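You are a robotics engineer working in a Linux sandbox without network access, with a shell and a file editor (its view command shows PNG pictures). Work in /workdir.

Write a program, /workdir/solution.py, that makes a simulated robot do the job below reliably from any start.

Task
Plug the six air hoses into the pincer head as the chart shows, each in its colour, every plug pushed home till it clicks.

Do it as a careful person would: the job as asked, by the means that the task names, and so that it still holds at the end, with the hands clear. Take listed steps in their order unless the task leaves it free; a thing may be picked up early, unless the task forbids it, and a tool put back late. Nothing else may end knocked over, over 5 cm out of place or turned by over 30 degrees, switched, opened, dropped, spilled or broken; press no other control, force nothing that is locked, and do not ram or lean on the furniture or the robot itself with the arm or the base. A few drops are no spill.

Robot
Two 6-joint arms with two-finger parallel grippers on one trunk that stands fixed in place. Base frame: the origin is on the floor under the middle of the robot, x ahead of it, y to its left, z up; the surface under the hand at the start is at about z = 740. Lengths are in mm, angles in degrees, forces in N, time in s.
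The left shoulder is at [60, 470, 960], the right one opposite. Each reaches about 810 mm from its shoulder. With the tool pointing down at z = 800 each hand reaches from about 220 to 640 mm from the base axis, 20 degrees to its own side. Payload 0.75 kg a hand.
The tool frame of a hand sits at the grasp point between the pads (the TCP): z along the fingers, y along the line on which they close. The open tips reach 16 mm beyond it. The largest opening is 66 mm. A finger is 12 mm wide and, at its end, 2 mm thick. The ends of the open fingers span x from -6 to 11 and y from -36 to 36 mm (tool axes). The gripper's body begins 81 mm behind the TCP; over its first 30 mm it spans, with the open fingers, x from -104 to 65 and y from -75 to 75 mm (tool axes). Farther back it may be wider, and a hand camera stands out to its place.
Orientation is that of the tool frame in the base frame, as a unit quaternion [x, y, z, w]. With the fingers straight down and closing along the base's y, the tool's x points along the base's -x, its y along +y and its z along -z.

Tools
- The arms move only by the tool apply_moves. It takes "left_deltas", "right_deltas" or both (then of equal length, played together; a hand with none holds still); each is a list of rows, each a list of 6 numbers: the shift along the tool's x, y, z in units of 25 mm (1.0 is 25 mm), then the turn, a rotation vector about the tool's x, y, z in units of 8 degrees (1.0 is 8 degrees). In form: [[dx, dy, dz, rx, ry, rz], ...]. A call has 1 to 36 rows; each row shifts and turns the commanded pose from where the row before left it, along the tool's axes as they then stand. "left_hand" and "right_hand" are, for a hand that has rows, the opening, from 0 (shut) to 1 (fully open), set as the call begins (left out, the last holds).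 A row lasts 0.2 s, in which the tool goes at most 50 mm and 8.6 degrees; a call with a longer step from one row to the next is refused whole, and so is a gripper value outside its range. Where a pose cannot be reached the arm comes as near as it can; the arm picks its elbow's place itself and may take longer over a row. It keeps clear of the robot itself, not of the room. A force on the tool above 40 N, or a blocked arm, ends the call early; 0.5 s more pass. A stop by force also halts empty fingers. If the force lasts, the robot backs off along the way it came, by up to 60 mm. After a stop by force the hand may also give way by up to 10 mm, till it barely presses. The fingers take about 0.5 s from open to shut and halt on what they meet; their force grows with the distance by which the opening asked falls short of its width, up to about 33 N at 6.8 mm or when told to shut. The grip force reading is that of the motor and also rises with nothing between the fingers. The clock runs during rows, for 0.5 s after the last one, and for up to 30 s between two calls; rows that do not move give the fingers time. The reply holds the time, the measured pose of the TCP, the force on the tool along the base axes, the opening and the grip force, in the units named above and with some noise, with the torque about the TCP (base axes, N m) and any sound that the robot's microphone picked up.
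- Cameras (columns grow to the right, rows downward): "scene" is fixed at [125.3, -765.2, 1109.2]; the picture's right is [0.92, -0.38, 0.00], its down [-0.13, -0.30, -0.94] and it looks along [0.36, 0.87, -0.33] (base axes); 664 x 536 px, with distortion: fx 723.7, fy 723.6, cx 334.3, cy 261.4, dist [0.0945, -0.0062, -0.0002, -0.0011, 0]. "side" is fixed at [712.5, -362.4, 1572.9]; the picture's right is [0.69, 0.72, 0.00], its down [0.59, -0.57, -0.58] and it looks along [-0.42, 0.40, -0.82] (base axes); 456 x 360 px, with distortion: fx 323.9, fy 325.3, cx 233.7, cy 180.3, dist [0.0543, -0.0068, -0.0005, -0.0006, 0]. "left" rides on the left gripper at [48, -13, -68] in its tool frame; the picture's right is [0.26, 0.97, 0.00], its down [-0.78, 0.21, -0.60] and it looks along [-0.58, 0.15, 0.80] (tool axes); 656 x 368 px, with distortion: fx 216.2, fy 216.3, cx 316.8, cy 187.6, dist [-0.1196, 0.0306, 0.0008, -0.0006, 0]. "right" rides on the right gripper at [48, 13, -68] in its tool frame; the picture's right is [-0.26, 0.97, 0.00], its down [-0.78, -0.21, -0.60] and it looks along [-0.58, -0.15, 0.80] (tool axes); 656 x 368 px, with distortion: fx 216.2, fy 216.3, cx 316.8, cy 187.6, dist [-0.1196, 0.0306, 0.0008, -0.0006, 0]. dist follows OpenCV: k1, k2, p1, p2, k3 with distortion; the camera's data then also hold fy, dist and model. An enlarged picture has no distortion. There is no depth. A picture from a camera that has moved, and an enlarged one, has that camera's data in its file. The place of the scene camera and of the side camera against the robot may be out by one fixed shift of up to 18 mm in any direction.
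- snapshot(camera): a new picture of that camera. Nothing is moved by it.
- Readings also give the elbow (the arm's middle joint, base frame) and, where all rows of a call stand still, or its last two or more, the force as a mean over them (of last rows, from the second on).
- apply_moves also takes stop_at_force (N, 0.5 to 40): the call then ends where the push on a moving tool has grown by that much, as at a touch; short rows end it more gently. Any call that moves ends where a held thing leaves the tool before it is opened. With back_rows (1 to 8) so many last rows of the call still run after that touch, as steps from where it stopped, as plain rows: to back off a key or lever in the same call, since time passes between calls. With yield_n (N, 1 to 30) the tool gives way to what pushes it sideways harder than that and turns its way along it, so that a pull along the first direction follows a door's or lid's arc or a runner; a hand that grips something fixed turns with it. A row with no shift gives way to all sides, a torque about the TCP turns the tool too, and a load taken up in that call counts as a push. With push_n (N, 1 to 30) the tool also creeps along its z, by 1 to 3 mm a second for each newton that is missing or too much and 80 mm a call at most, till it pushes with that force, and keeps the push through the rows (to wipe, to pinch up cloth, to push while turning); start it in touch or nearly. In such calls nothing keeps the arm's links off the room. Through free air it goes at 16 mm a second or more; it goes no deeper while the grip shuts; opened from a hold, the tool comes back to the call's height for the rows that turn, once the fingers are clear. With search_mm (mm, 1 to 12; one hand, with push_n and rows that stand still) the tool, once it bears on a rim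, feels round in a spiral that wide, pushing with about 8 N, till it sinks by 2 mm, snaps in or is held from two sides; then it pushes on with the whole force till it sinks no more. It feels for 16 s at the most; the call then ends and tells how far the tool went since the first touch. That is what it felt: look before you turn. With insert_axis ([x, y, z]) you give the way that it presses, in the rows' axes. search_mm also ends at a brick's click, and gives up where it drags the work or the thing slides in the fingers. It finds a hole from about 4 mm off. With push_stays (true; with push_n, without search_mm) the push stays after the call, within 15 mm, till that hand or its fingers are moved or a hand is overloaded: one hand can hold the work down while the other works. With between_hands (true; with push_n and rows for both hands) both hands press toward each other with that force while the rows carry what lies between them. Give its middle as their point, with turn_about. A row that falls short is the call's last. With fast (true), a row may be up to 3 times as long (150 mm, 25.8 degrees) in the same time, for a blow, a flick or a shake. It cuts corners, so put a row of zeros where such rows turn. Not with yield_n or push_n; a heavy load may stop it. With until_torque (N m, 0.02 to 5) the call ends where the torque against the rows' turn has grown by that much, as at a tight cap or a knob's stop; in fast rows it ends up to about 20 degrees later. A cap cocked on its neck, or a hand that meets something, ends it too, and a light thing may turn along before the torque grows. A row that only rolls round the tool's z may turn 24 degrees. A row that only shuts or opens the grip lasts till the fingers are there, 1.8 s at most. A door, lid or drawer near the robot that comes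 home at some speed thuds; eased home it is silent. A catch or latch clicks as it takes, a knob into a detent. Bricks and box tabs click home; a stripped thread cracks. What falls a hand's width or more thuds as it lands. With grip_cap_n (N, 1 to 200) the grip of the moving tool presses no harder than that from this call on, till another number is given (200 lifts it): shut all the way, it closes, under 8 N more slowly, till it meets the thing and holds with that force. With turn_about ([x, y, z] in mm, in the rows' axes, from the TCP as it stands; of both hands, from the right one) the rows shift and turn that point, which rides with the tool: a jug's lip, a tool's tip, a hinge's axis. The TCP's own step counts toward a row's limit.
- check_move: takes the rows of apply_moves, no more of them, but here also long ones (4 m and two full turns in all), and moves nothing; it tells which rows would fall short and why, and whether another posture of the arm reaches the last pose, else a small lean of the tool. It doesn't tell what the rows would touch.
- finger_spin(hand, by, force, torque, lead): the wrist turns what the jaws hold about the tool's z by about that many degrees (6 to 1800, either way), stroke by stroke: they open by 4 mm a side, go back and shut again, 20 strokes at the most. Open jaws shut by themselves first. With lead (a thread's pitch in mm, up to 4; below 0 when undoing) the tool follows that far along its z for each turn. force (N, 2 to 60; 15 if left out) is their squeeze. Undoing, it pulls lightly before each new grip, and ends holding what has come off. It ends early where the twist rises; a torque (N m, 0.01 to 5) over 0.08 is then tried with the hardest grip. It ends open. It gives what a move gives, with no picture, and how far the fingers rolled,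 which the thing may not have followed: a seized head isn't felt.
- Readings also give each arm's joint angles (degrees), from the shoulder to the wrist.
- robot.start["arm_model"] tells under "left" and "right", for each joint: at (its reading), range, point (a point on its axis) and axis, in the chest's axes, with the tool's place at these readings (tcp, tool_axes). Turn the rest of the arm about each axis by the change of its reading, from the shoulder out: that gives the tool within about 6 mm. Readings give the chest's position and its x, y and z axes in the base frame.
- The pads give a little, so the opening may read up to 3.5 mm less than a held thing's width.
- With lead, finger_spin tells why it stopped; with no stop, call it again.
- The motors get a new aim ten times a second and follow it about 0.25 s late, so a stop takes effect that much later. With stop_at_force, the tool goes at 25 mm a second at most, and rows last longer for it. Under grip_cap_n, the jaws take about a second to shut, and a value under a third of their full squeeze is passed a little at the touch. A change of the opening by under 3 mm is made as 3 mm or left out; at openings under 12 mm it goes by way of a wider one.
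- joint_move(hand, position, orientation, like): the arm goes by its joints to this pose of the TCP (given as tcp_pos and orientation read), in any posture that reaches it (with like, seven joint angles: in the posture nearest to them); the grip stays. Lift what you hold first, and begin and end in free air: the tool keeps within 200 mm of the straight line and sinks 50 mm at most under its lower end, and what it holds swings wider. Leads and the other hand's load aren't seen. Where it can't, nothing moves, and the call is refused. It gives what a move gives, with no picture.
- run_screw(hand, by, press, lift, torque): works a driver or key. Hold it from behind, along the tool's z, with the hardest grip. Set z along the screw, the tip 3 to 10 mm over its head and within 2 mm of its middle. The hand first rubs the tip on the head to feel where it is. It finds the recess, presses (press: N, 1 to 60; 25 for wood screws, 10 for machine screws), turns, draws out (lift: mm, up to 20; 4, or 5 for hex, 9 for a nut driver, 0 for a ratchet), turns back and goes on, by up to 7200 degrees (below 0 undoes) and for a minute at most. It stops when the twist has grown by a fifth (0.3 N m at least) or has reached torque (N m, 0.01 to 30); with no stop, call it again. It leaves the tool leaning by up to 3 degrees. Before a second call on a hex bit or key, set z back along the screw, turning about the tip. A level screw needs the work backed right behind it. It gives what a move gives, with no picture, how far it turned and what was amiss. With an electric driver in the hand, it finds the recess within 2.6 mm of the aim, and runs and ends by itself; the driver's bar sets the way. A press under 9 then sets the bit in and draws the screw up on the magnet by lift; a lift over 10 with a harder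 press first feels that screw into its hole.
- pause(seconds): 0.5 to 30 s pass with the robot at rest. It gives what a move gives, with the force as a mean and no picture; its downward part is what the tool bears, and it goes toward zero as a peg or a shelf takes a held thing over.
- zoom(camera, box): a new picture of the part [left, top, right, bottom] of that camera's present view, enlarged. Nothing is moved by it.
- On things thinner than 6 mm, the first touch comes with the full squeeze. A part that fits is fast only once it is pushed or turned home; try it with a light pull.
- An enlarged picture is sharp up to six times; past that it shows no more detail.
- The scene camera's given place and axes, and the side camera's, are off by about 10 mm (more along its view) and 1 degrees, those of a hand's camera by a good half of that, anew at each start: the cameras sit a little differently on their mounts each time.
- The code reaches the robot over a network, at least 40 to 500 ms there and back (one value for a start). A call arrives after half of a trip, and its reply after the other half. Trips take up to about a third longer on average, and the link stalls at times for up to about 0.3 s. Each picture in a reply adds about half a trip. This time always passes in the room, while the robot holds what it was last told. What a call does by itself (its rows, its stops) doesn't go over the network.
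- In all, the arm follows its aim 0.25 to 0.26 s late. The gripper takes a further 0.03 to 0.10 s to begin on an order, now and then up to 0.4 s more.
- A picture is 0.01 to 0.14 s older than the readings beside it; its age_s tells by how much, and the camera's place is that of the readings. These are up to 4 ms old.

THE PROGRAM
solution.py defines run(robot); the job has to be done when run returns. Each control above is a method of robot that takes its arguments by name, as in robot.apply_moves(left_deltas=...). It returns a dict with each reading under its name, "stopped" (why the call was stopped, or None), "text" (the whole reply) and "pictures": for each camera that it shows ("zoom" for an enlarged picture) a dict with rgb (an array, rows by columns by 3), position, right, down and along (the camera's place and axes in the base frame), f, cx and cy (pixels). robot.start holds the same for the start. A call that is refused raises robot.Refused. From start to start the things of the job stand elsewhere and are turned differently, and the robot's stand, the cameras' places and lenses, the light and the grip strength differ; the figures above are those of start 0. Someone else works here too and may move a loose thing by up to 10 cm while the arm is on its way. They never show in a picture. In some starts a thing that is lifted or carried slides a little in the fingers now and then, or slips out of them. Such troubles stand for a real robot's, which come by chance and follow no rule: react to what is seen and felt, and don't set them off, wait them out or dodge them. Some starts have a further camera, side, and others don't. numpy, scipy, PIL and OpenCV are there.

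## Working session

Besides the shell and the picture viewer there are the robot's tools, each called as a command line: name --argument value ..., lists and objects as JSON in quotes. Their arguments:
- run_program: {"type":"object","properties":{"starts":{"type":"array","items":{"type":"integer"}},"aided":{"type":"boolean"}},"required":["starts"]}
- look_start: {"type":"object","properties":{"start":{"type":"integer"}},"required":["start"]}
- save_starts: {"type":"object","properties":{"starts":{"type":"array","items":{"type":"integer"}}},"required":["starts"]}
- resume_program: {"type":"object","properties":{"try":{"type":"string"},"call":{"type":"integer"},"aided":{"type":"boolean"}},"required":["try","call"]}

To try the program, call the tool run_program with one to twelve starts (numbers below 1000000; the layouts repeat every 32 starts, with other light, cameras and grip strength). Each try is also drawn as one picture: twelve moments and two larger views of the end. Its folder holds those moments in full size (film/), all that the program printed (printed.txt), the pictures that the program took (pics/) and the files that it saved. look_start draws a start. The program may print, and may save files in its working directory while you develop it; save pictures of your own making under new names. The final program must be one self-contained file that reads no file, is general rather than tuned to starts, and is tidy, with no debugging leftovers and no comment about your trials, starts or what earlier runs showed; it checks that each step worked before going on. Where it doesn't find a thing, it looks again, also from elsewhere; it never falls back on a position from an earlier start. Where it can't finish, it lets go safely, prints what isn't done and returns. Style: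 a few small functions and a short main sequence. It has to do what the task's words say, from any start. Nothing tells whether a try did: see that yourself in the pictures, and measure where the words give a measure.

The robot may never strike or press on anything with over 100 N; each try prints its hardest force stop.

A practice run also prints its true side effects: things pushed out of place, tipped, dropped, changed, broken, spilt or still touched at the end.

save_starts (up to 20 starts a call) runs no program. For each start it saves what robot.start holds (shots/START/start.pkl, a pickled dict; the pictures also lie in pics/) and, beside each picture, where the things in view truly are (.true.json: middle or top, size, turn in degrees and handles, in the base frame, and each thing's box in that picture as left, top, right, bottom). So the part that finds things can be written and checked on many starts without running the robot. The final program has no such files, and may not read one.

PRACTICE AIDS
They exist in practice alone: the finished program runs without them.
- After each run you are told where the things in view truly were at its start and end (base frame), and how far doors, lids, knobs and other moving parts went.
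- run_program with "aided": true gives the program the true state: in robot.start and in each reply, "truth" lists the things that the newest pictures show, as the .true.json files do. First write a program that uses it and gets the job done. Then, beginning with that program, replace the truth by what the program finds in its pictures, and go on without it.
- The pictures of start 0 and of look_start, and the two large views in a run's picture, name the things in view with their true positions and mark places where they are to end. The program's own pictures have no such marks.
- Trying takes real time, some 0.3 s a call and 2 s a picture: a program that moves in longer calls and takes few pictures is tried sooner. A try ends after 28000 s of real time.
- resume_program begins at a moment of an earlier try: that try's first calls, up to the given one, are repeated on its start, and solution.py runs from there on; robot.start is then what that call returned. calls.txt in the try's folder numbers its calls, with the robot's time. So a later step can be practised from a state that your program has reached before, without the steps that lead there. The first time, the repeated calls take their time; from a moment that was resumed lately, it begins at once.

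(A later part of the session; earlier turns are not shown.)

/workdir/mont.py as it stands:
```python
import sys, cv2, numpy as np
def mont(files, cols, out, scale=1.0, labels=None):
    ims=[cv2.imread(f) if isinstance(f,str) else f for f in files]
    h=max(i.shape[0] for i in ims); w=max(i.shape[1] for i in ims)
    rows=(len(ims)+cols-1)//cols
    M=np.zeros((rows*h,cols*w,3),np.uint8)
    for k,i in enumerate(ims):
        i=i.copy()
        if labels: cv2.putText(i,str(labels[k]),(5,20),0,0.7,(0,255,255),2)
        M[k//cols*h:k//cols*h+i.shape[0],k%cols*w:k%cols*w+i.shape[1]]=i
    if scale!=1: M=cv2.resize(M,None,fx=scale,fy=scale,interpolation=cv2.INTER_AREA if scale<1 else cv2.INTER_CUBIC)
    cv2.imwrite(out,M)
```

View /workdir/v/a.png

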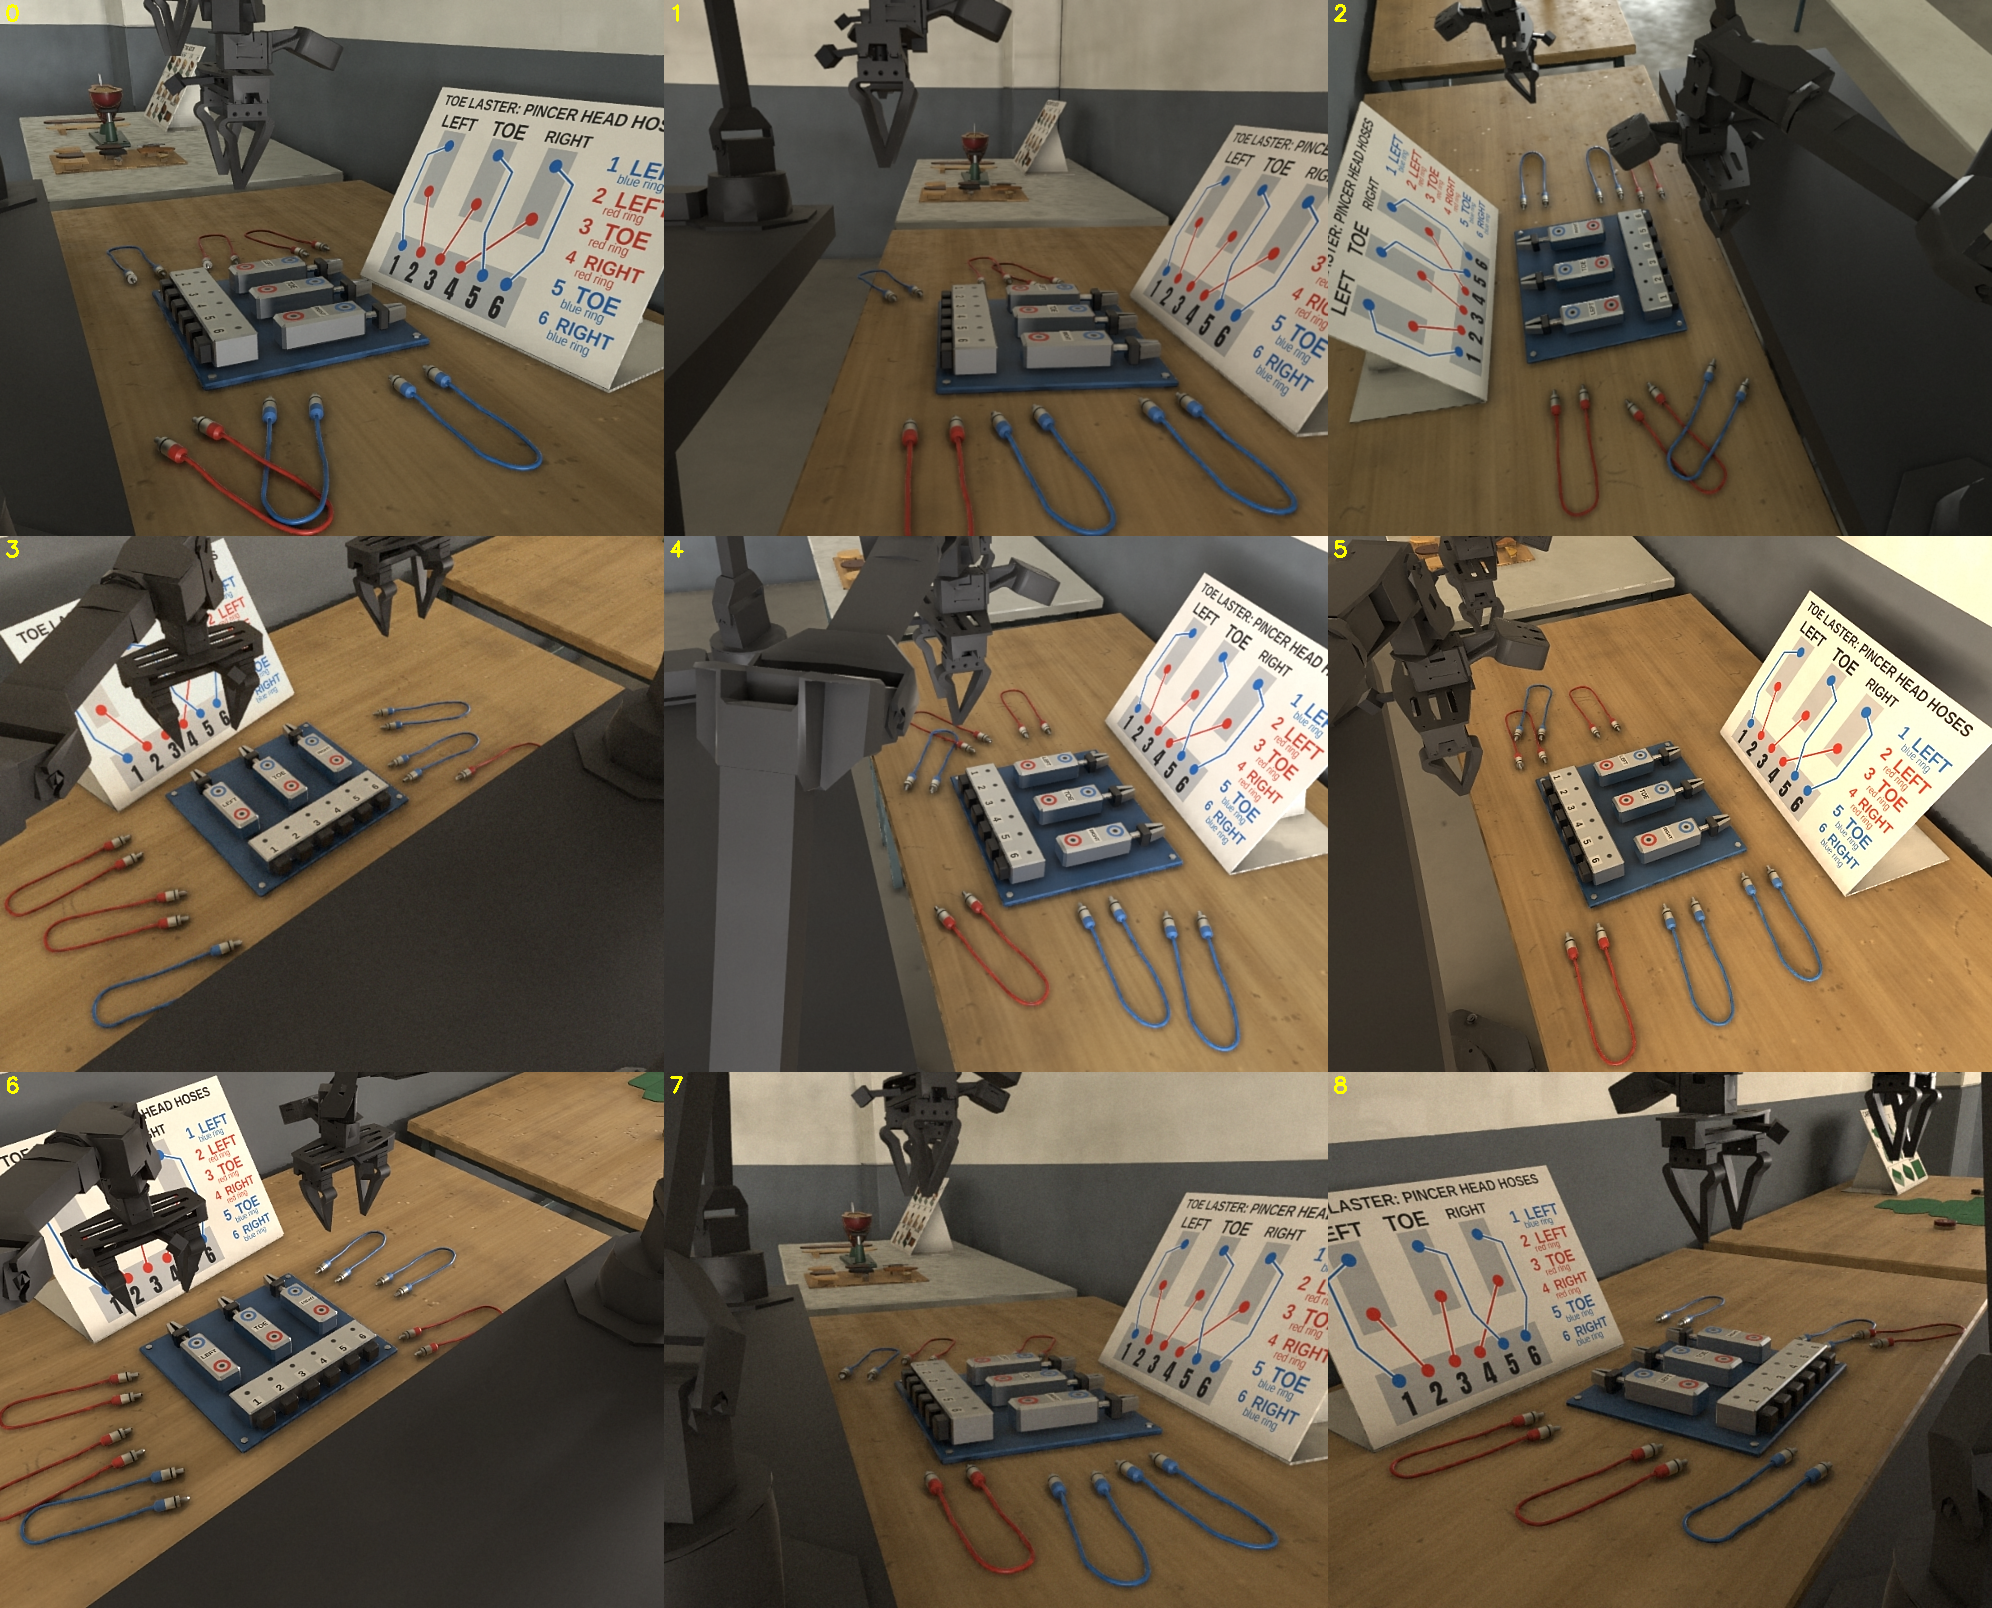

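View /workdir/v/b.png

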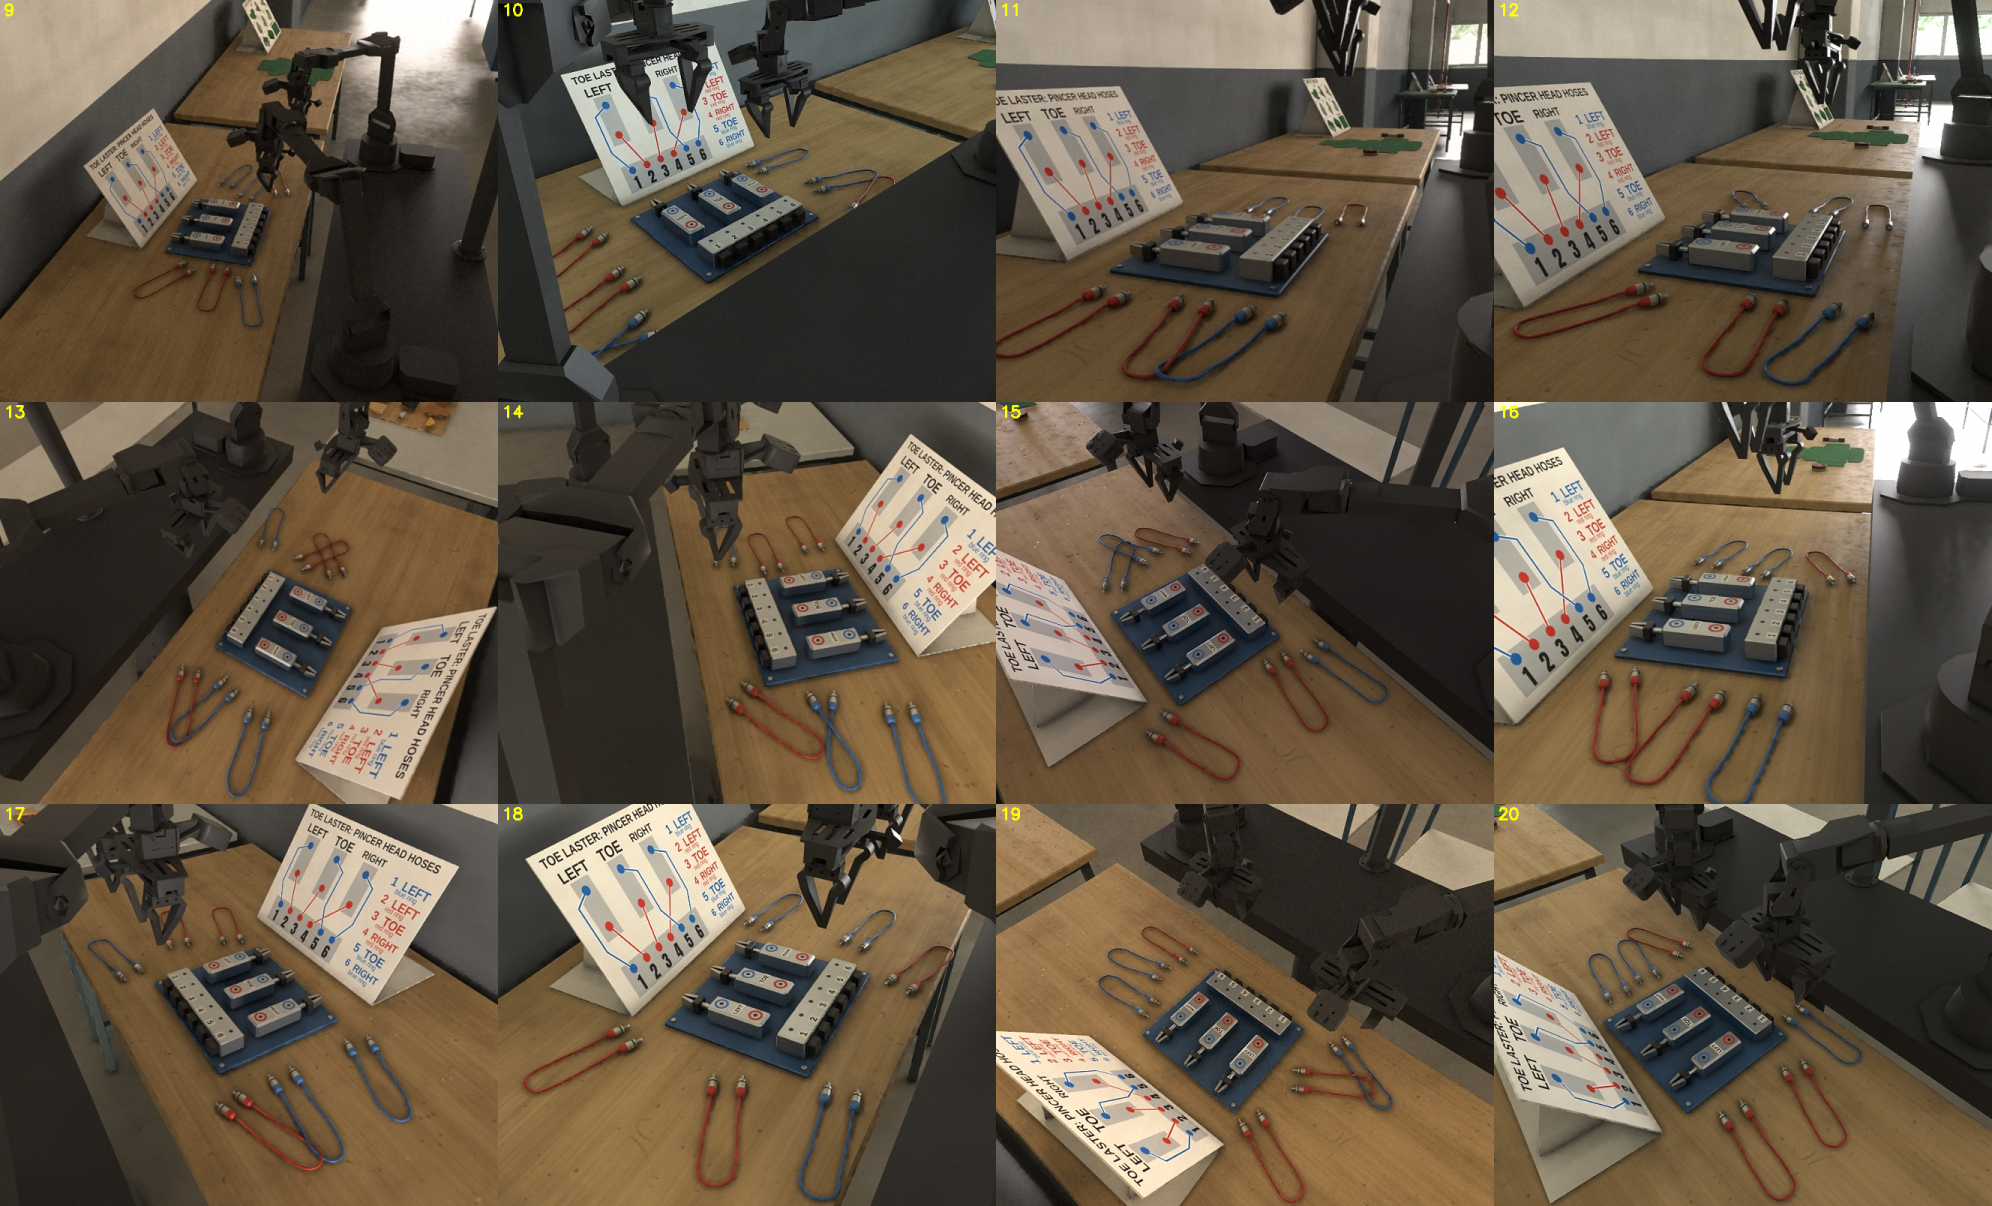

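```bash
cd /workdir; python3 -c "
from mont import mont
mont([f'shots/{i}/pics/000_scene.png' for i in range(21,33)],4,'v/b.png',0.75,range(21,33))
import json,pickle,glob
import numpy as np
names=set()
for i in range(40):
    T={}
    for c in ['scene','side','left','right']:
        try: d=json.load(open(f'shots/{i}/pics/000_{c}.true.json'))
        except: continue
        for t in d['things']:
            T[(t['name'],tuple(t['centre']))]=t; names.add(t['name'])
    s=pickle.load(open(f'shots/{i}/start.pkl','rb'))
    pl=sorted([(k[1][1]>40,k[1][0],k[1][1],k[1][2],k[0][0],v['yaw']) for k,v in T.items() if 'plug' in k[0]])
    print(i,list(s['pictures']),s['left_tcp_pos'],s['right_tcp_pos'],s['chest position'],s['arm_model']['left']['point'][1], s['pictures']['left']['rgb'].shape, s['pictures']['left']['f'])
    print('   ',' '.join('%s(%d,%d,%d)'%(p[4],p[1],p[2],p[3]) for p in pl))
print(names)
"
```

```text
0 ['scene', 'right', 'left', 'side'] [353.2, 225.0, 1071.5] [348.4, -48.3, 961.3] [-0.1, -0.1, 959.9] [60.0, 470.0, 0.0] (368, 656, 3) 216.2
    r(231,-197,747) r(269,-177,747) b(333,-170,747) b(376,-183,747) b(268,269,747) b(312,273,747) r(384,285,747) r(427,278,747) r(534,273,747) r(576,287,747)
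1 ['scene', 'right', 'left', 'side'] [315.9, 274.4, 1066.2] [344.4, -71.4, 1007.4] [0.0, -0.1, 960.0] [60.0, 470.0, 0.0] (368, 656, 3) 216.2
    r(362,-134,747) r(406,-132,747) b(449,-126,747) b(491,-115,747) b(311,278,747) b(350,297,747) r(456,343,747) r(502,353,747) r(544,314,747) r(585,330,747)
2 ['scene', 'right', 'left', 'side'] [278.4, 77.7, 1059.6] [472.1, -351.2, 991.7] [-0.2, 0.0, 960.1] [60.0, 470.0, 0.0] (368, 656, 3) 216.2
    r(248,-292,747) r(292,-291,747) b(333,-311,747) b(377,-310,747) b(230,178,747) b(270,133,747) r(366,150,747) r(405,170,747) r(474,130,747) r(518,129,747)
3 ['scene', 'right', 'left', 'side'] [337.1, 102.8, 1023.2] [311.8, -167.1, 1072.1] [0.1, 0.1, 959.9] [60.0, 470.0, 0.0] (368, 656, 3) 216.2
    r(217,-299,747) r(265,-314,747) b(321,-241,747) b(363,-250,747) b(206,194,747) b(248,180,747) r(328,212,747) r(368,192,747) r(465,207,747) r(509,204,747)
4 ['scene', 'right', 'left', 'side'] [391.1, 248.3, 1052.4] [285.0, -39.7, 1040.9] [-0.1, -0.0, 960.1] [60.0, 470.0, 0.0] (368, 656, 3) 216.2
    r(254,-95,747) r(295,-80,747) b(431,-148,747) b(475,-150,747) b(267,204,747) b(305,184,747) r(386,275,747) r(423,298,747) r(500,292,747) r(544,291,747)
5 ['scene', 'right', 'left', 'side'] [363.7, 206.9, 1049.1] [276.1, -83.7, 1055.5] [0.1, 0.0, 960.1] [60.0, 470.0, 0.0] (368, 656, 3) 216.2
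    r(342,-149,747) r(386,-152,747) b(485,-162,747) b(528,-168,747) r(372,257,747) b(390,339,747) r(416,254,747) b(432,322,747) r(531,284,747) r(574,285,747)
6 ['scene', 'right', 'left', 'side'] [398.1, 123.4, 961.8] [381.6, -168.0, 962.9] [0.0, 0.0, 960.1] [60.0, 470.0, 0.0] (368, 656, 3) 216.2
    r(254,-230,747) r(298,-239,747) b(382,-314,747) b(426,-311,747) b(280,208,747) b(320,190,747) r(376,214,747) r(420,207,747) r(472,164,747) r(512,146,747)
7 ['scene', 'right', 'left', 'side'] [356.4, 218.0, 1030.9] [284.0, -48.8, 1038.8] [-0.2, 0.1, 960.1] [60.0, 470.0, 0.0] (368, 656, 3) 216.2
    r(264,-148,747) r(308,-146,747) b(379,-195,747) b(422,-203,747) b(222,264,747) b(262,246,747) r(325,309,747) r(364,289,747) r(497,268,747) r(535,246,747)
8 ['scene', 'right', 'left', 'side'] [378.3, 178.1, 1003.6] [279.1, -74.5, 1052.2] [0.0, -0.1, 960.0] [60.0, 470.0, 0.0] (368, 656, 3) 216.2
    r(316,-255,747) r(352,-281,747) b(385,-195,747) b(427,-207,747) b(267,151,747) b(310,140,747) r(403,223,747) r(444,206,747) r(573,228,747) r(612,209,747)
9 ['scene', 'right', 'left', 'side'] [341.7, 90.6, 1038.3] [302.6, -182.6, 1075.0] [0.2, 0.0, 959.8] [60.0, 470.0, 0.0] (368, 656, 3) 216.2
    r(350,-310,747) r(391,-294,747) b(465,-242,747) b(508,-252,747) b(364,160,747) b(406,176,747) r(447,138,747) r(491,138,747) r(551,172,747) r(585,146,747)
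10 ['scene', 'right', 'left', 'side'] [307.4, 176.3, 1077.8] [343.4, -77.0, 962.1] [-0.1, 0.2, 960.0] [60.0, 470.0, 0.0] (368, 656, 3) 216.2
    r(214,-242,747) r(257,-230,747) b(352,-234,747) b(394,-249,747) b(248,285,747) b(296,282,747) r(375,250,747) r(418,257,747) r(531,228,747) r(572,243,747)
11 ['scene', 'right', 'left', 'side'] [278.4, 79.3, 1078.9] [314.7, -161.8, 1044.3] [-0.1, -0.1, 960.0] [60.0, 470.0, 0.0] (368, 656, 3) 216.2
    r(292,-294,747) r(336,-290,747) b(384,-246,747) b(427,-244,747) b(313,175,747) b(355,169,747) r(408,170,747) r(452,169,747) r(527,186,747) r(570,179,747)
12 ['scene', 'right', 'left', 'side'] [344.0, 237.7, 1079.9] [342.2, -83.6, 991.0] [-0.0, -0.1, 959.9] [60.0, 470.0, 0.0] (368, 656, 3) 216.2
    r(210,-154,747) r(254,-152,747) b(323,-199,747) b(367,-205,747) b(213,251,747) b(255,238,747) r(319,250,747) r(363,249,747) r(482,286,747) r(516,260,747)
13 ['scene', 'right', 'left', 'side'] [429.0, 281.6, 1017.8] [276.6, -83.2, 1052.8] [-0.0, 0.2, 960.2] [60.0, 470.0, 0.0] (368, 656, 3) 216.2
    r(304,-254,747) r(343,-238,747) b(404,-224,747) b(446,-234,747) b(261,227,747) b(303,241,747) r(392,237,747) r(432,212,747) r(498,224,747) r(529,257,747)
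14 ['scene', 'right', 'left', 'side'] [323.3, 143.4, 1045.3] [266.6, -110.5, 1063.4] [-0.1, -0.1, 959.9] [60.0, 470.0, 0.0] (368, 656, 3) 216.2
    r(270,-178,747) r(304,-149,747) b(409,-200,747) b(445,-210,747) b(313,248,747) b(356,240,747) r(421,189,747) r(465,190,747) r(547,246,747) r(590,248,747)
15 ['scene', 'right', 'left', 'side'] [347.2, 62.3, 961.9] [370.9, -264.9, 1005.6] [-0.1, 0.0, 960.1] [60.0, 470.0, 0.0] (368, 656, 3) 216.2
    r(260,-340,747) r(299,-319,747) b(360,-368,747) b(408,-354,747) b(231,121,747) b(274,129,747) r(316,101,747) r(359,93,747) r(583,56,747) r(624,72,747)
16 ['scene', 'right', 'left', 'side'] [340.4, 244.3, 1077.4] [349.0, -38.8, 961.3] [-0.1, 0.0, 960.2] [60.0, 470.0, 0.0] (368, 656, 3) 216.2
    r(209,-122,747) r(248,-103,747) b(383,-105,747) b(426,-115,747) b(273,328,747) b(316,322,747) r(367,324,747) r(410,315,747) r(499,297,747) r(540,313,747)
17 ['scene', 'right', 'left', 'side'] [336.7, 105.5, 1002.2] [331.3, -122.7, 1029.5] [-0.2, 0.0, 959.9] [60.0, 470.0, 0.0] (368, 656, 3) 216.2
    r(357,-272,747) r(393,-266,747) b(456,-267,747) b(498,-270,747) b(332,158,747) b(375,165,747) r(474,218,747) r(516,206,747) r(592,167,747) r(634,153,747)
18 ['scene', 'right', 'left', 'side'] [323.9, 142.3, 1045.6] [333.0, -115.4, 1025.6] [-0.2, -0.1, 960.0] [60.0, 470.0, 0.0] (368, 656, 3) 216.2
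    r(253,-139,747) r(296,-150,747) b(378,-232,747) b(422,-239,747) b(255,158,747) b(298,166,747) r(417,214,747) r(457,232,747) r(623,219,747) r(663,201,747)
19 ['scene', 'right', 'left', 'side'] [391.9, 237.3, 997.2] [340.8, -91.1, 1005.2] [-0.0, -0.1, 960.1] [60.0, 470.0, 0.0] (368, 656, 3) 216.2
    r(333,-241,747) r(377,-239,747) b(423,-262,747) b(466,-250,747) b(298,249,747) b(331,235,747) r(430,206,747) r(468,228,747) r(573,202,747) r(614,187,747)
20 ['scene', 'right', 'left', 'side'] [381.9, 253.7, 998.3] [349.5, -31.3, 961.0] [-0.1, 0.2, 960.3] [60.0, 470.0, 0.0] (368, 656, 3) 216.2
    r(260,-189,747) r(302,-175,747) b(381,-150,747) b(424,-159,747) b(207,168,747) b(251,169,747) r(318,278,747) r(359,263,747) r(471,266,747) r(514,257,747)
21 ['scene', 'right', 'left', 'side'] [329.6, 129.2, 1031.7] [303.1, -182.2, 1084.0] [0.1, -0.0, 959.9] [60.0, 470.0, 0.0] (368, 656, 3) 216.2
    r(301,-333,747) r(345,-337,747) b(381,-292,747) b(424,-304,747) b(306,105,747) b(349,110,747) r(431,115,747) r(467,140,747) r(599,121,747) r(636,97,747)
22 ['scene', 'right', 'left', 'side'] [400.4, 369.6, 1065.0] [344.7, -72.9, 1026.8] [-0.3, -0.1, 960.0] [60.0, 470.0, 0.0] (368, 656, 3) 216.2
    r(382,-101,747) r(426,-98,747) b(440,-156,747) b(484,-155,747) b(319,281,747) b(356,257,747) r(482,323,747) r(526,326,747) r(596,342,747) r(639,330,747)
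23 ['scene', 'right', 'left', 'side'] [422.3, 391.3, 999.7] [350.2, -22.3, 960.9] [-0.2, -0.0, 960.1] [60.0, 470.0, 0.0] (368, 656, 3) 216.2
    r(218,-65,747) r(260,-53,747) b(301,-109,747) b(344,-110,747) b(239,345,747) b(275,320,747) r(368,318,747) r(411,307,747) r(508,310,747) r(552,308,747)
24 ['scene', 'right', 'left', 'side'] [320.9, 148.3, 1020.8] [329.1, -127.8, 1052.1] [-0.0, 0.0, 960.0] [60.0, 470.0, 0.0] (368, 656, 3) 216.2
    r(311,-272,747) r(355,-277,747) b(403,-266,747) b(447,-260,747) b(320,258,747) b(364,255,747) r(410,217,747) r(454,213,747) r(598,198,747) r(639,213,747)
25 ['scene', 'right', 'left', 'side'] [332.8, 118.3, 998.8] [329.5, -125.9, 1046.3] [0.1, -0.2, 960.1] [60.0, 470.0, 0.0] (368, 656, 3) 216.2
    r(267,-223,747) r(309,-238,747) b(405,-261,747) b(448,-271,747) b(263,127,747) b(306,138,747) r(422,150,747) r(466,156,747) r(554,176,747) r(597,168,747)
26 ['scene', 'right', 'left', 'side'] [372.9, 187.8, 986.6] [274.1, -89.3, 1071.9] [0.0, -0.0, 960.2] [60.0, 470.0, 0.0] (368, 656, 3) 216.2
    r(325,-189,747) r(370,-191,747) b(392,-258,747) b(432,-239,747) b(332,258,747) b(372,276,747) r(430,217,747) r(471,203,747) r(514,229,747) r(557,219,747)
27 ['scene', 'right', 'left', 'side'] [306.0, 179.1, 1092.9] [342.4, -83.8, 1021.0] [0.3, 0.2, 960.0] [60.0, 470.0, 0.0] (368, 656, 3) 216.2
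    r(331,-247,747) r(366,-274,747) b(413,-203,747) b(456,-197,747) b(346,281,747) b(390,285,747) r(393,202,747) r(436,213,747) r(494,216,747) r(532,239,747)
28 ['scene', 'right', 'left', 'side'] [371.2, 278.9, 1084.3] [343.7, -75.7, 1029.0] [0.1, 0.0, 959.9] [60.0, 470.0, 0.0] (368, 656, 3) 216.2
    r(312,-122,747) r(356,-120,747) b(481,-169,747) b(518,-145,747) b(332,327,747) b(375,338,747) r(434,338,747) r(473,318,747) r(652,297,747) r(694,284,747)
29 ['scene', 'right', 'left', 'side'] [304.4, 181.1, 1064.3] [282.9, -51.6, 1040.1] [0.0, -0.0, 960.0] [60.0, 470.0, 0.0] (368, 656, 3) 216.2
    r(350,-158,747) r(392,-172,747) b(439,-210,747) b(483,-212,747) b(330,290,747) b(373,299,747) r(469,285,747) r(510,269,747) r(640,278,747) r(684,286,747)
30 ['scene', 'right', 'left', 'side'] [339.2, 99.1, 996.0] [389.1, -147.7, 962.7] [-0.1, -0.1, 959.9] [60.0, 470.0, 0.0] (368, 656, 3) 216.2
    r(300,-270,747) r(344,-276,747) b(416,-300,747) b(457,-314,747) b(267,139,747) b(307,122,747) r(376,208,747) r(420,205,747) r(567,150,747) r(610,156,747)
31 ['scene', 'right', 'left', 'side'] [358.7, 328.7, 1043.7] [346.2, -62.3, 1030.7] [-0.2, 0.1, 960.1] [60.0, 470.0, 0.0] (368, 656, 3) 216.2
    r(252,-117,747) r(296,-115,747) b(408,-97,747) b(451,-90,747) b(310,386,747) b(356,372,747) r(423,345,747) r(459,370,747) r(508,301,747) r(544,325,747)
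32 ['scene', 'right', 'left', 'side'] [409.1, 281.9, 1030.1] [348.9, -40.5, 961.2] [-0.1, -0.1, 959.9] [60.0, 470.0, 0.0] (368, 656, 3) 216.2
    r(231,-197,747) r(269,-177,747) b(333,-170,747) b(376,-183,747) b(268,269,747) b(312,273,747) r(384,285,747) r(428,278,747) r(534,273,747) r(576,287,747)
33 ['scene', 'right', 'left', 'side'] [368.1, 275.6, 1010.6] [284.2, -47.5, 1051.7] [-0.0, 0.1, 960.0] [60.0, 470.0, 0.0] (368, 656, 3) 216.2
    r(362,-134,747) r(406,-132,747) b(449,-126,747) b(491,-115,747) b(311,278,747) b(350,297,747) r(456,343,747) r(502,353,747) r(544,314,747) r(585,330,747)
34 ['scene', 'right', 'left', 'side'] [272.7, 96.6, 1080.5] [388.4, -249.2, 1029.3] [0.2, 0.1, 960.2] [60.0, 470.0, 0.0] (368, 656, 3) 216.2
    r(248,-292,747) r(292,-291,747) b(333,-311,747) b(377,-310,747) b(230,178,747) b(270,133,747) r(366,150,747) r(405,170,747) r(474,130,747) r(518,129,747)
35 ['scene', 'right', 'left', 'side'] [335.3, 110.0, 1012.0] [266.2, -112.4, 1076.6] [-0.1, 0.2, 960.0] [60.0, 470.0, 0.0] (368, 656, 3) 216.2
    r(218,-299,747) r(265,-314,747) b(321,-241,747) b(363,-250,747) b(206,194,747) b(248,181,747) r(328,212,747) r(367,193,747) r(465,207,747) r(509,204,747)
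36 ['scene', 'right', 'left', 'side'] [364.7, 204.4, 1020.8] [277.6, -79.5, 1065.0] [0.1, 0.1, 960.0] [60.0, 470.0, 0.0] (368, 656, 3) 216.2
    r(254,-95,747) r(295,-80,747) b(431,-148,747) b(475,-150,747) b(267,205,747) b(305,184,747) r(385,275,747) r(423,298,747) r(500,292,747) r(544,291,747)
37 ['scene', 'right', 'left', 'side'] [309.6, 172.9, 1053.3] [347.3, -50.6, 961.3] [-0.0, 0.1, 959.9] [60.0, 470.0, 0.0] (368, 656, 3) 216.2
    r(342,-149,747) r(386,-152,747) b(485,-162,747) b(529,-168,747) r(372,257,747) b(389,339,747) r(416,254,747) b(432,322,747) r(530,284,747) r(574,285,747)
38 ['scene', 'right', 'left', 'side'] [335.9, 110.5, 1047.2] [309.3, -172.5, 1084.1] [0.1, 0.0, 959.9] [60.0, 470.0, 0.0] (368, 656, 3) 216.2
    r(254,-230,747) r(298,-239,747) b(382,-314,747) b(426,-311,747) b(280,208,747) b(320,190,747) r(376,214,747) r(420,207,747) r(472,164,747) r(512,146,747)
39 ['scene', 'right', 'left', 'side'] [422.3, 324.8, 1057.6] [346.7, -60.5, 986.6] [0.0, -0.1, 960.1] [60.0, 470.0, 0.0] (368, 656, 3) 216.2
    r(264,-148,747) r(308,-146,747) b(379,-195,747) b(422,-203,747) b(222,264,747) b(262,246,747) r(325,309,747) r(364,289,747) r(497,268,747) r(535,246,747)
{'blue hose plug', 'blue air hose', 'red air hose', 'red hose plug'}
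```

View /workdir/v/b.png

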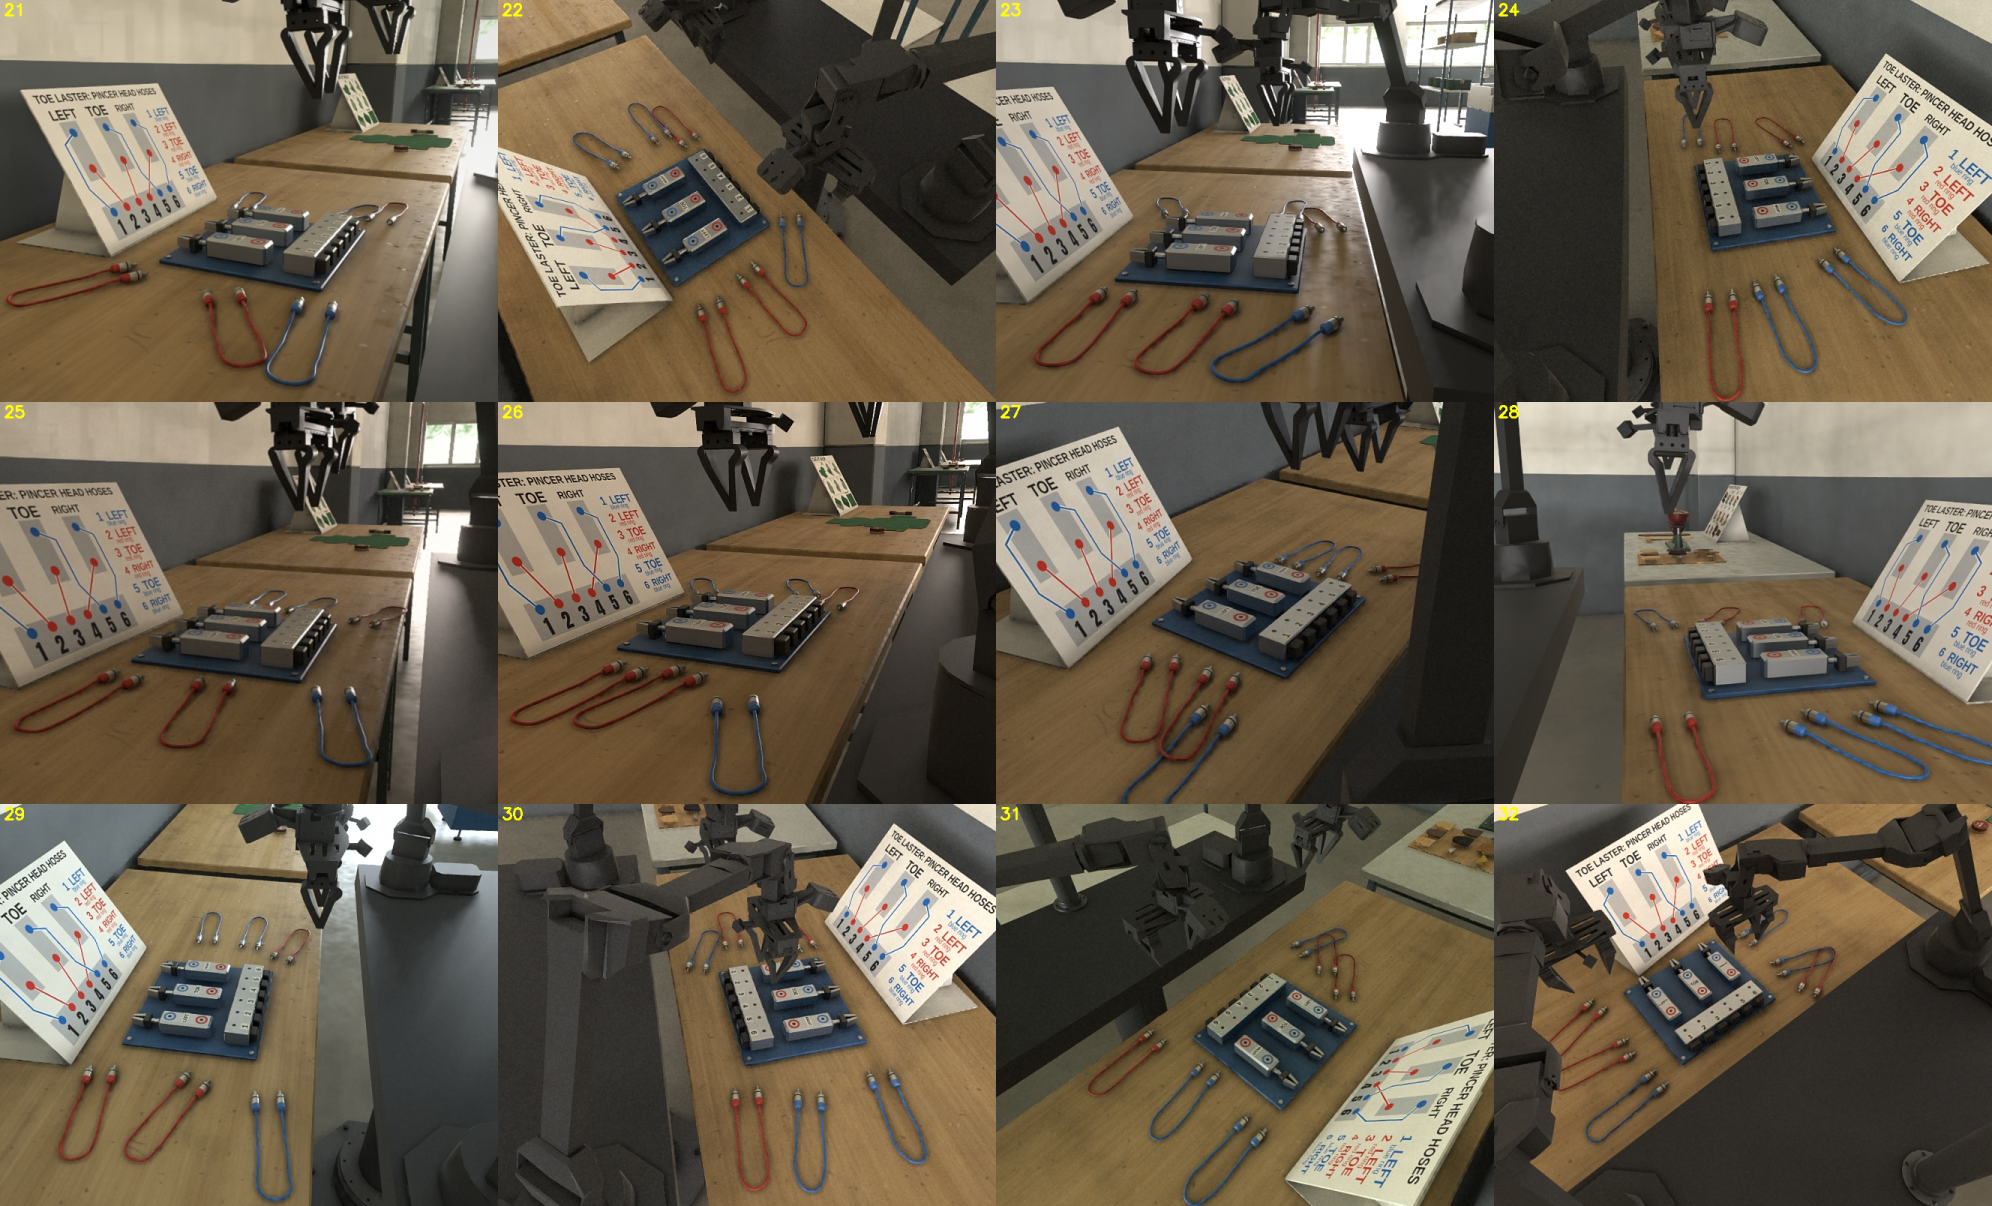

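```bash
cd /workdir; cat > base.py <<'E'
import numpy as np, cv2, pickle, time
from scipy.spatial.transform import Rotation as Rot
def pose(r, h):
    return np.array(r[h+'_tcp_pos'],float), Rot.from_quat(r[h+'_orientation']).as_matrix()
def rows_to(p0,R0,p1,R1,step=30.,turn=7.,n=None):
    rv=Rot.from_matrix(R0.T@R1).as_rotvec()
    if n is None: n=int(max(1,np.ceil(np.linalg.norm(p1-p0)/step),np.ceil(np.degrees(np.linalg.norm(rv))/turn)))
    out=[];R=R0
    for i in range(n):
        out.append(list(R.T@(p1-p0)/n/25)+list(np.degrees(rv)/n/8))
        R=R@Rot.from_rotvec(rv/n).as_matrix()
    return out
DOWN=np.diag([-1.,1,-1])
def rz(a): return Rot.from_euler('z',a,degrees=True).as_matrix()
def ry(a): return Rot.from_euler('y',a,degrees=True).as_matrix()
def rx(a): return Rot.from_euler('x',a,degrees=True).as_matrix()
E
cat base.py > solution.py; cat >> solution.py <<'E'
def run(robot):
    print([m for m in dir(robot) if not m.startswith('_')])
    r=robot.start
    log=[r]
    z=robot.zoom(camera='scene',box=[130,220,440,400]); print(z['text']); print({k:v for k,v in z['pictures']['zoom'].items() if k!='rgb'}, z['pictures']['zoom']['rgb'].shape)
    robot.zoom(camera='scene',box=[250,380,340,440])
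    robot.zoom(camera='scene',box=[130,0,360,200])
    p,R=pose(r,'right')
    rows=rows_to(p,R,np.array([355,-176,800.]),DOWN)
    print(robot.check_move(right_deltas=rows)['text'])
    r=robot.apply_moves(right_deltas=rows); print(r['text']); print(list(r['pictures']), list(r))
    r=robot.snapshot(camera='right'); print(r['text'])
    z=robot.zoom(camera='right',box=[220,60,440,184]);print({k:v for k,v in z['pictures']['zoom'].items() if k!='rgb'}, z['pictures']['zoom']['rgb'].shape)
    robot.zoom(camera='scene',box=[150,200,480,460])
    p,R=pose(r,'left')
    r=robot.apply_moves(left_deltas=rows_to(p,R,np.array([420,90,920.]),DOWN@ry(30))); print(r['text'])
    z=robot.zoom(camera='left',box=[150,0,500,300]);print({k:v for k,v in z['pictures']['zoom'].items() if k!='rgb'}, z['pictures']['zoom']['rgb'].shape)
    print(robot.pause(seconds=1)['text'])
E
```

```text
(no output)
```

run_program --starts '[0]' --aided true

```text
start 0: the program crashed; ended at 4 s after 8 calls; force stops 0; side effects: none; picture: runs/003_start0/film.png
truly, at the start (base frame, mm): blue air hose middle [282.0, 370.0, 743.0]; blue hose plug middle [268.0, 269.0, 747.0], turned 5.0 degrees; blue hose plug middle [312.0, 273.0, 747.0], turned 6.0 degrees; red air hose middle [422.0, 379.0, 743.0]; red hose plug middle [384.0, 285.0, 747.0], turned -9.0 degrees; red hose plug middle [427.0, 278.0, 747.0], turned 170.0 degrees; red air hose middle [524.0, 373.0, 743.0]; red hose plug middle [534.0, 273.0, 747.0], turned 19.0 degrees; red hose plug middle [576.0, 287.0, 747.0], turned -162.0 degrees; red air hose middle [289.0, -278.0, 744.0]; red hose plug middle [231.0, -197.0, 747.0], turned 24.0 degrees; red hose plug middle [269.0, -177.0, 747.0], turned -123.0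 degrees; blue air hose middle [322.0, -270.0, 744.0]; blue hose plug middle [333.0, -170.0, 747.0], turned -19.0 degrees; blue hose plug middle [376.0, -183.0, 747.0], turned -20.0 degrees; blue air hose middle [503.0, -278.0, 743.0]
truly, at the end (base frame, mm): blue air hose middle [282.0, 370.0, 743.0]; blue hose plug middle [268.0, 269.0, 747.0], turned 5.0 degrees; blue hose plug middle [312.0, 273.0, 747.0], turned 6.0 degrees; red air hose middle [422.0, 379.0, 743.0]; red hose plug middle [384.0, 285.0, 747.0], turned -9.0 degrees; red hose plug middle [427.0, 278.0, 747.0], turned 170.0 degrees; red air hose middle [524.0, 373.0, 743.0]; red hose plug middle [534.0, 273.0, 747.0], turned 19.0 degrees; red hose plug middle [576.0, 287.0, 747.0], turned -162.0 degrees; red air hose middle [289.0, -278.0, 744.0]; red hose plug middle [231.0, -197.0, 747.0], turned 24.0 degrees; red hose plug middle [269.0, -177.0, 747.0], turned -123.0 degrees; blue air hose middle [322.0, -270.0, 744.0]; blue hose plug middle [333.0, -170.0, 747.0], turned -19.0 degrees; blue hose plug middle [376.0, -183.0, 747.0], turned -20.0 degrees; blue air hose middle [503.0, -278.0, 743.0]
['Refused', 'start']
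2.16 times; it has an f, cx and cy of its own
{'position': array([ 125.3, -765.2, 1109.2]), 'right': array([ 0.9234, -0.3838,  0.    ]), 'down': array([-0.1267, -0.3048, -0.944 ]), 'along': array([ 0.3623,  0.8717, -0.3301]), 'f': 1560.1, 'cx': 436.4, 'cy': 163.7, 'age_s': 0.065} (536, 664, 3)
every row is in reach
time_s: 3.0
left_tcp_pos: [353.1, 224.8, 1071.6]
left_orientation: [0.001, 1.0, 0.006, -0.009]
left_contact_force: [-1.9, 0.7, -0.8]
left_wrist_torque: [0.0, -0.06, -0.02]
left_gripper_width: 66.0
left_gripper_force: 0.0
left_joint angles: [39.9, 5.3, 0.0, 81.3, 0.1, 94.7, 39.7]
left_elbow: [127.0, 414.1, 1253.0]
right_tcp_pos: [355.7, -172.7, 805.3]
right_orientation: [0.0, 1.0, 0.005, 0.003]
right_contact_force: [1.0, 2.2, 1.9]
right_wrist_torque: [-0.05, -0.02, -0.04]
right_gripper_width: 66.0
right_gripper_force: 0.0
right_joint angles: [45.1, 27.0, 0.0, 103.5, 0.2, 48.9, 44.9]
right_elbow: [194.1, -336.0, 1200.1]
right joints allow a turn about the tool's z of: [130.0, -220.0]
chest position: [-0.1, -0.1, 959.9]
chest axes: [[1.0, 0.0, 0.0], [0.0, 1.0, 0.0], [0.0, 0.0, 1.0]]
[] ['stopped', 'text', 'time_s', 'left_tcp_pos', 'left_orientation', 'left_contact_force', 'left_wrist_torque', 'left_gripper_width', 'left_gripper_force', 'left_joint angles', 'left_elbow', 'right_tcp_pos', 'right_orientation', 'right_contact_force', 'right_wrist_torque', 'right_gripper_width', 'right_gripper_force', 'right_joint angles', 'right_elbow', "right joints allow a turn about the tool's z of", 'chest position', 'chest axes', 'truth', 'pictures']
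taken
{'position': array([ 307.7, -161.1,  872.1]), 'right': array([0.2551, 0.9668, 0.0135]), 'down': array([ 0.7711, -0.2118,  0.6004]), 'along': array([ 0.5834, -0.1427, -0.7996]), 'f': 598.4, 'cx': 285.9, 'cy': 382.9, 'age_s': 0.041} (373, 656, 3)
Traceback (most recent call last):
  File "solution.py", line 31, in run
    p,R=pose(r,'left')
        ~~~~^^^^^^^^^^
  File "solution.py", line 4, in pose
    return np.array(r[h+'_tcp_pos'],float), Rot.from_quat(r[h+'_orientation']).as_matrix()
                    ~^^^^^^^^^^^^^^
KeyError: 'left_tcp_pos'
```

```bash
cd /workdir; ls -R runs/003_start0; cat runs/003_start0/calls.txt; python3 -c "
from mont import mont
import glob
f=sorted(glob.glob('runs/003_start0/pics/*.png')); print(f)
mont(f[-6:],3,'v/a.png')"
```

```text
runs/003_start0:
calls.txt
film
film.png
pics
printed.txt
solution.py

runs/003_start0/film:
00_0s.png
01_0s.png
02_0s.png
03_0s.png
04_0s.png
05_0s.png
06_4s.png
07_4s.png
08_4s.png
09_4s.png
10_4s.png
11_4s.png

runs/003_start0/pics:
000_left.json
000_left.png
000_right.json
000_right.png
000_scene.json
000_scene.png
000_side.json
000_side.png
001_zoom.json
001_zoom.png
002_zoom.json
002_zoom.png
003_zoom.json
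003_zoom.png
006_right.json
006_right.png
007_zoom.json
007_zoom.png
008_zoom.json
008_zoom.png
1 0.1 s zoom
2 0.4 s zoom
3 0.7 s zoom
4 0.9 s check_move
5 3.0 s apply_moves
6 3.1 s snapshot
7 3.4 s zoom
8 3.7 s zoom
['runs/003_start0/pics/000_left.png', 'runs/003_start0/pics/000_right.png', 'runs/003_start0/pics/000_scene.png', 'runs/003_start0/pics/000_side.png', 'runs/003_start0/pics/001_zoom.png', 'runs/003_start0/pics/002_zoom.png', 'runs/003_start0/pics/003_zoom.png', 'runs/003_start0/pics/006_right.png', 'runs/003_start0/pics/007_zoom.png', 'runs/003_start0/pics/008_zoom.png']
```

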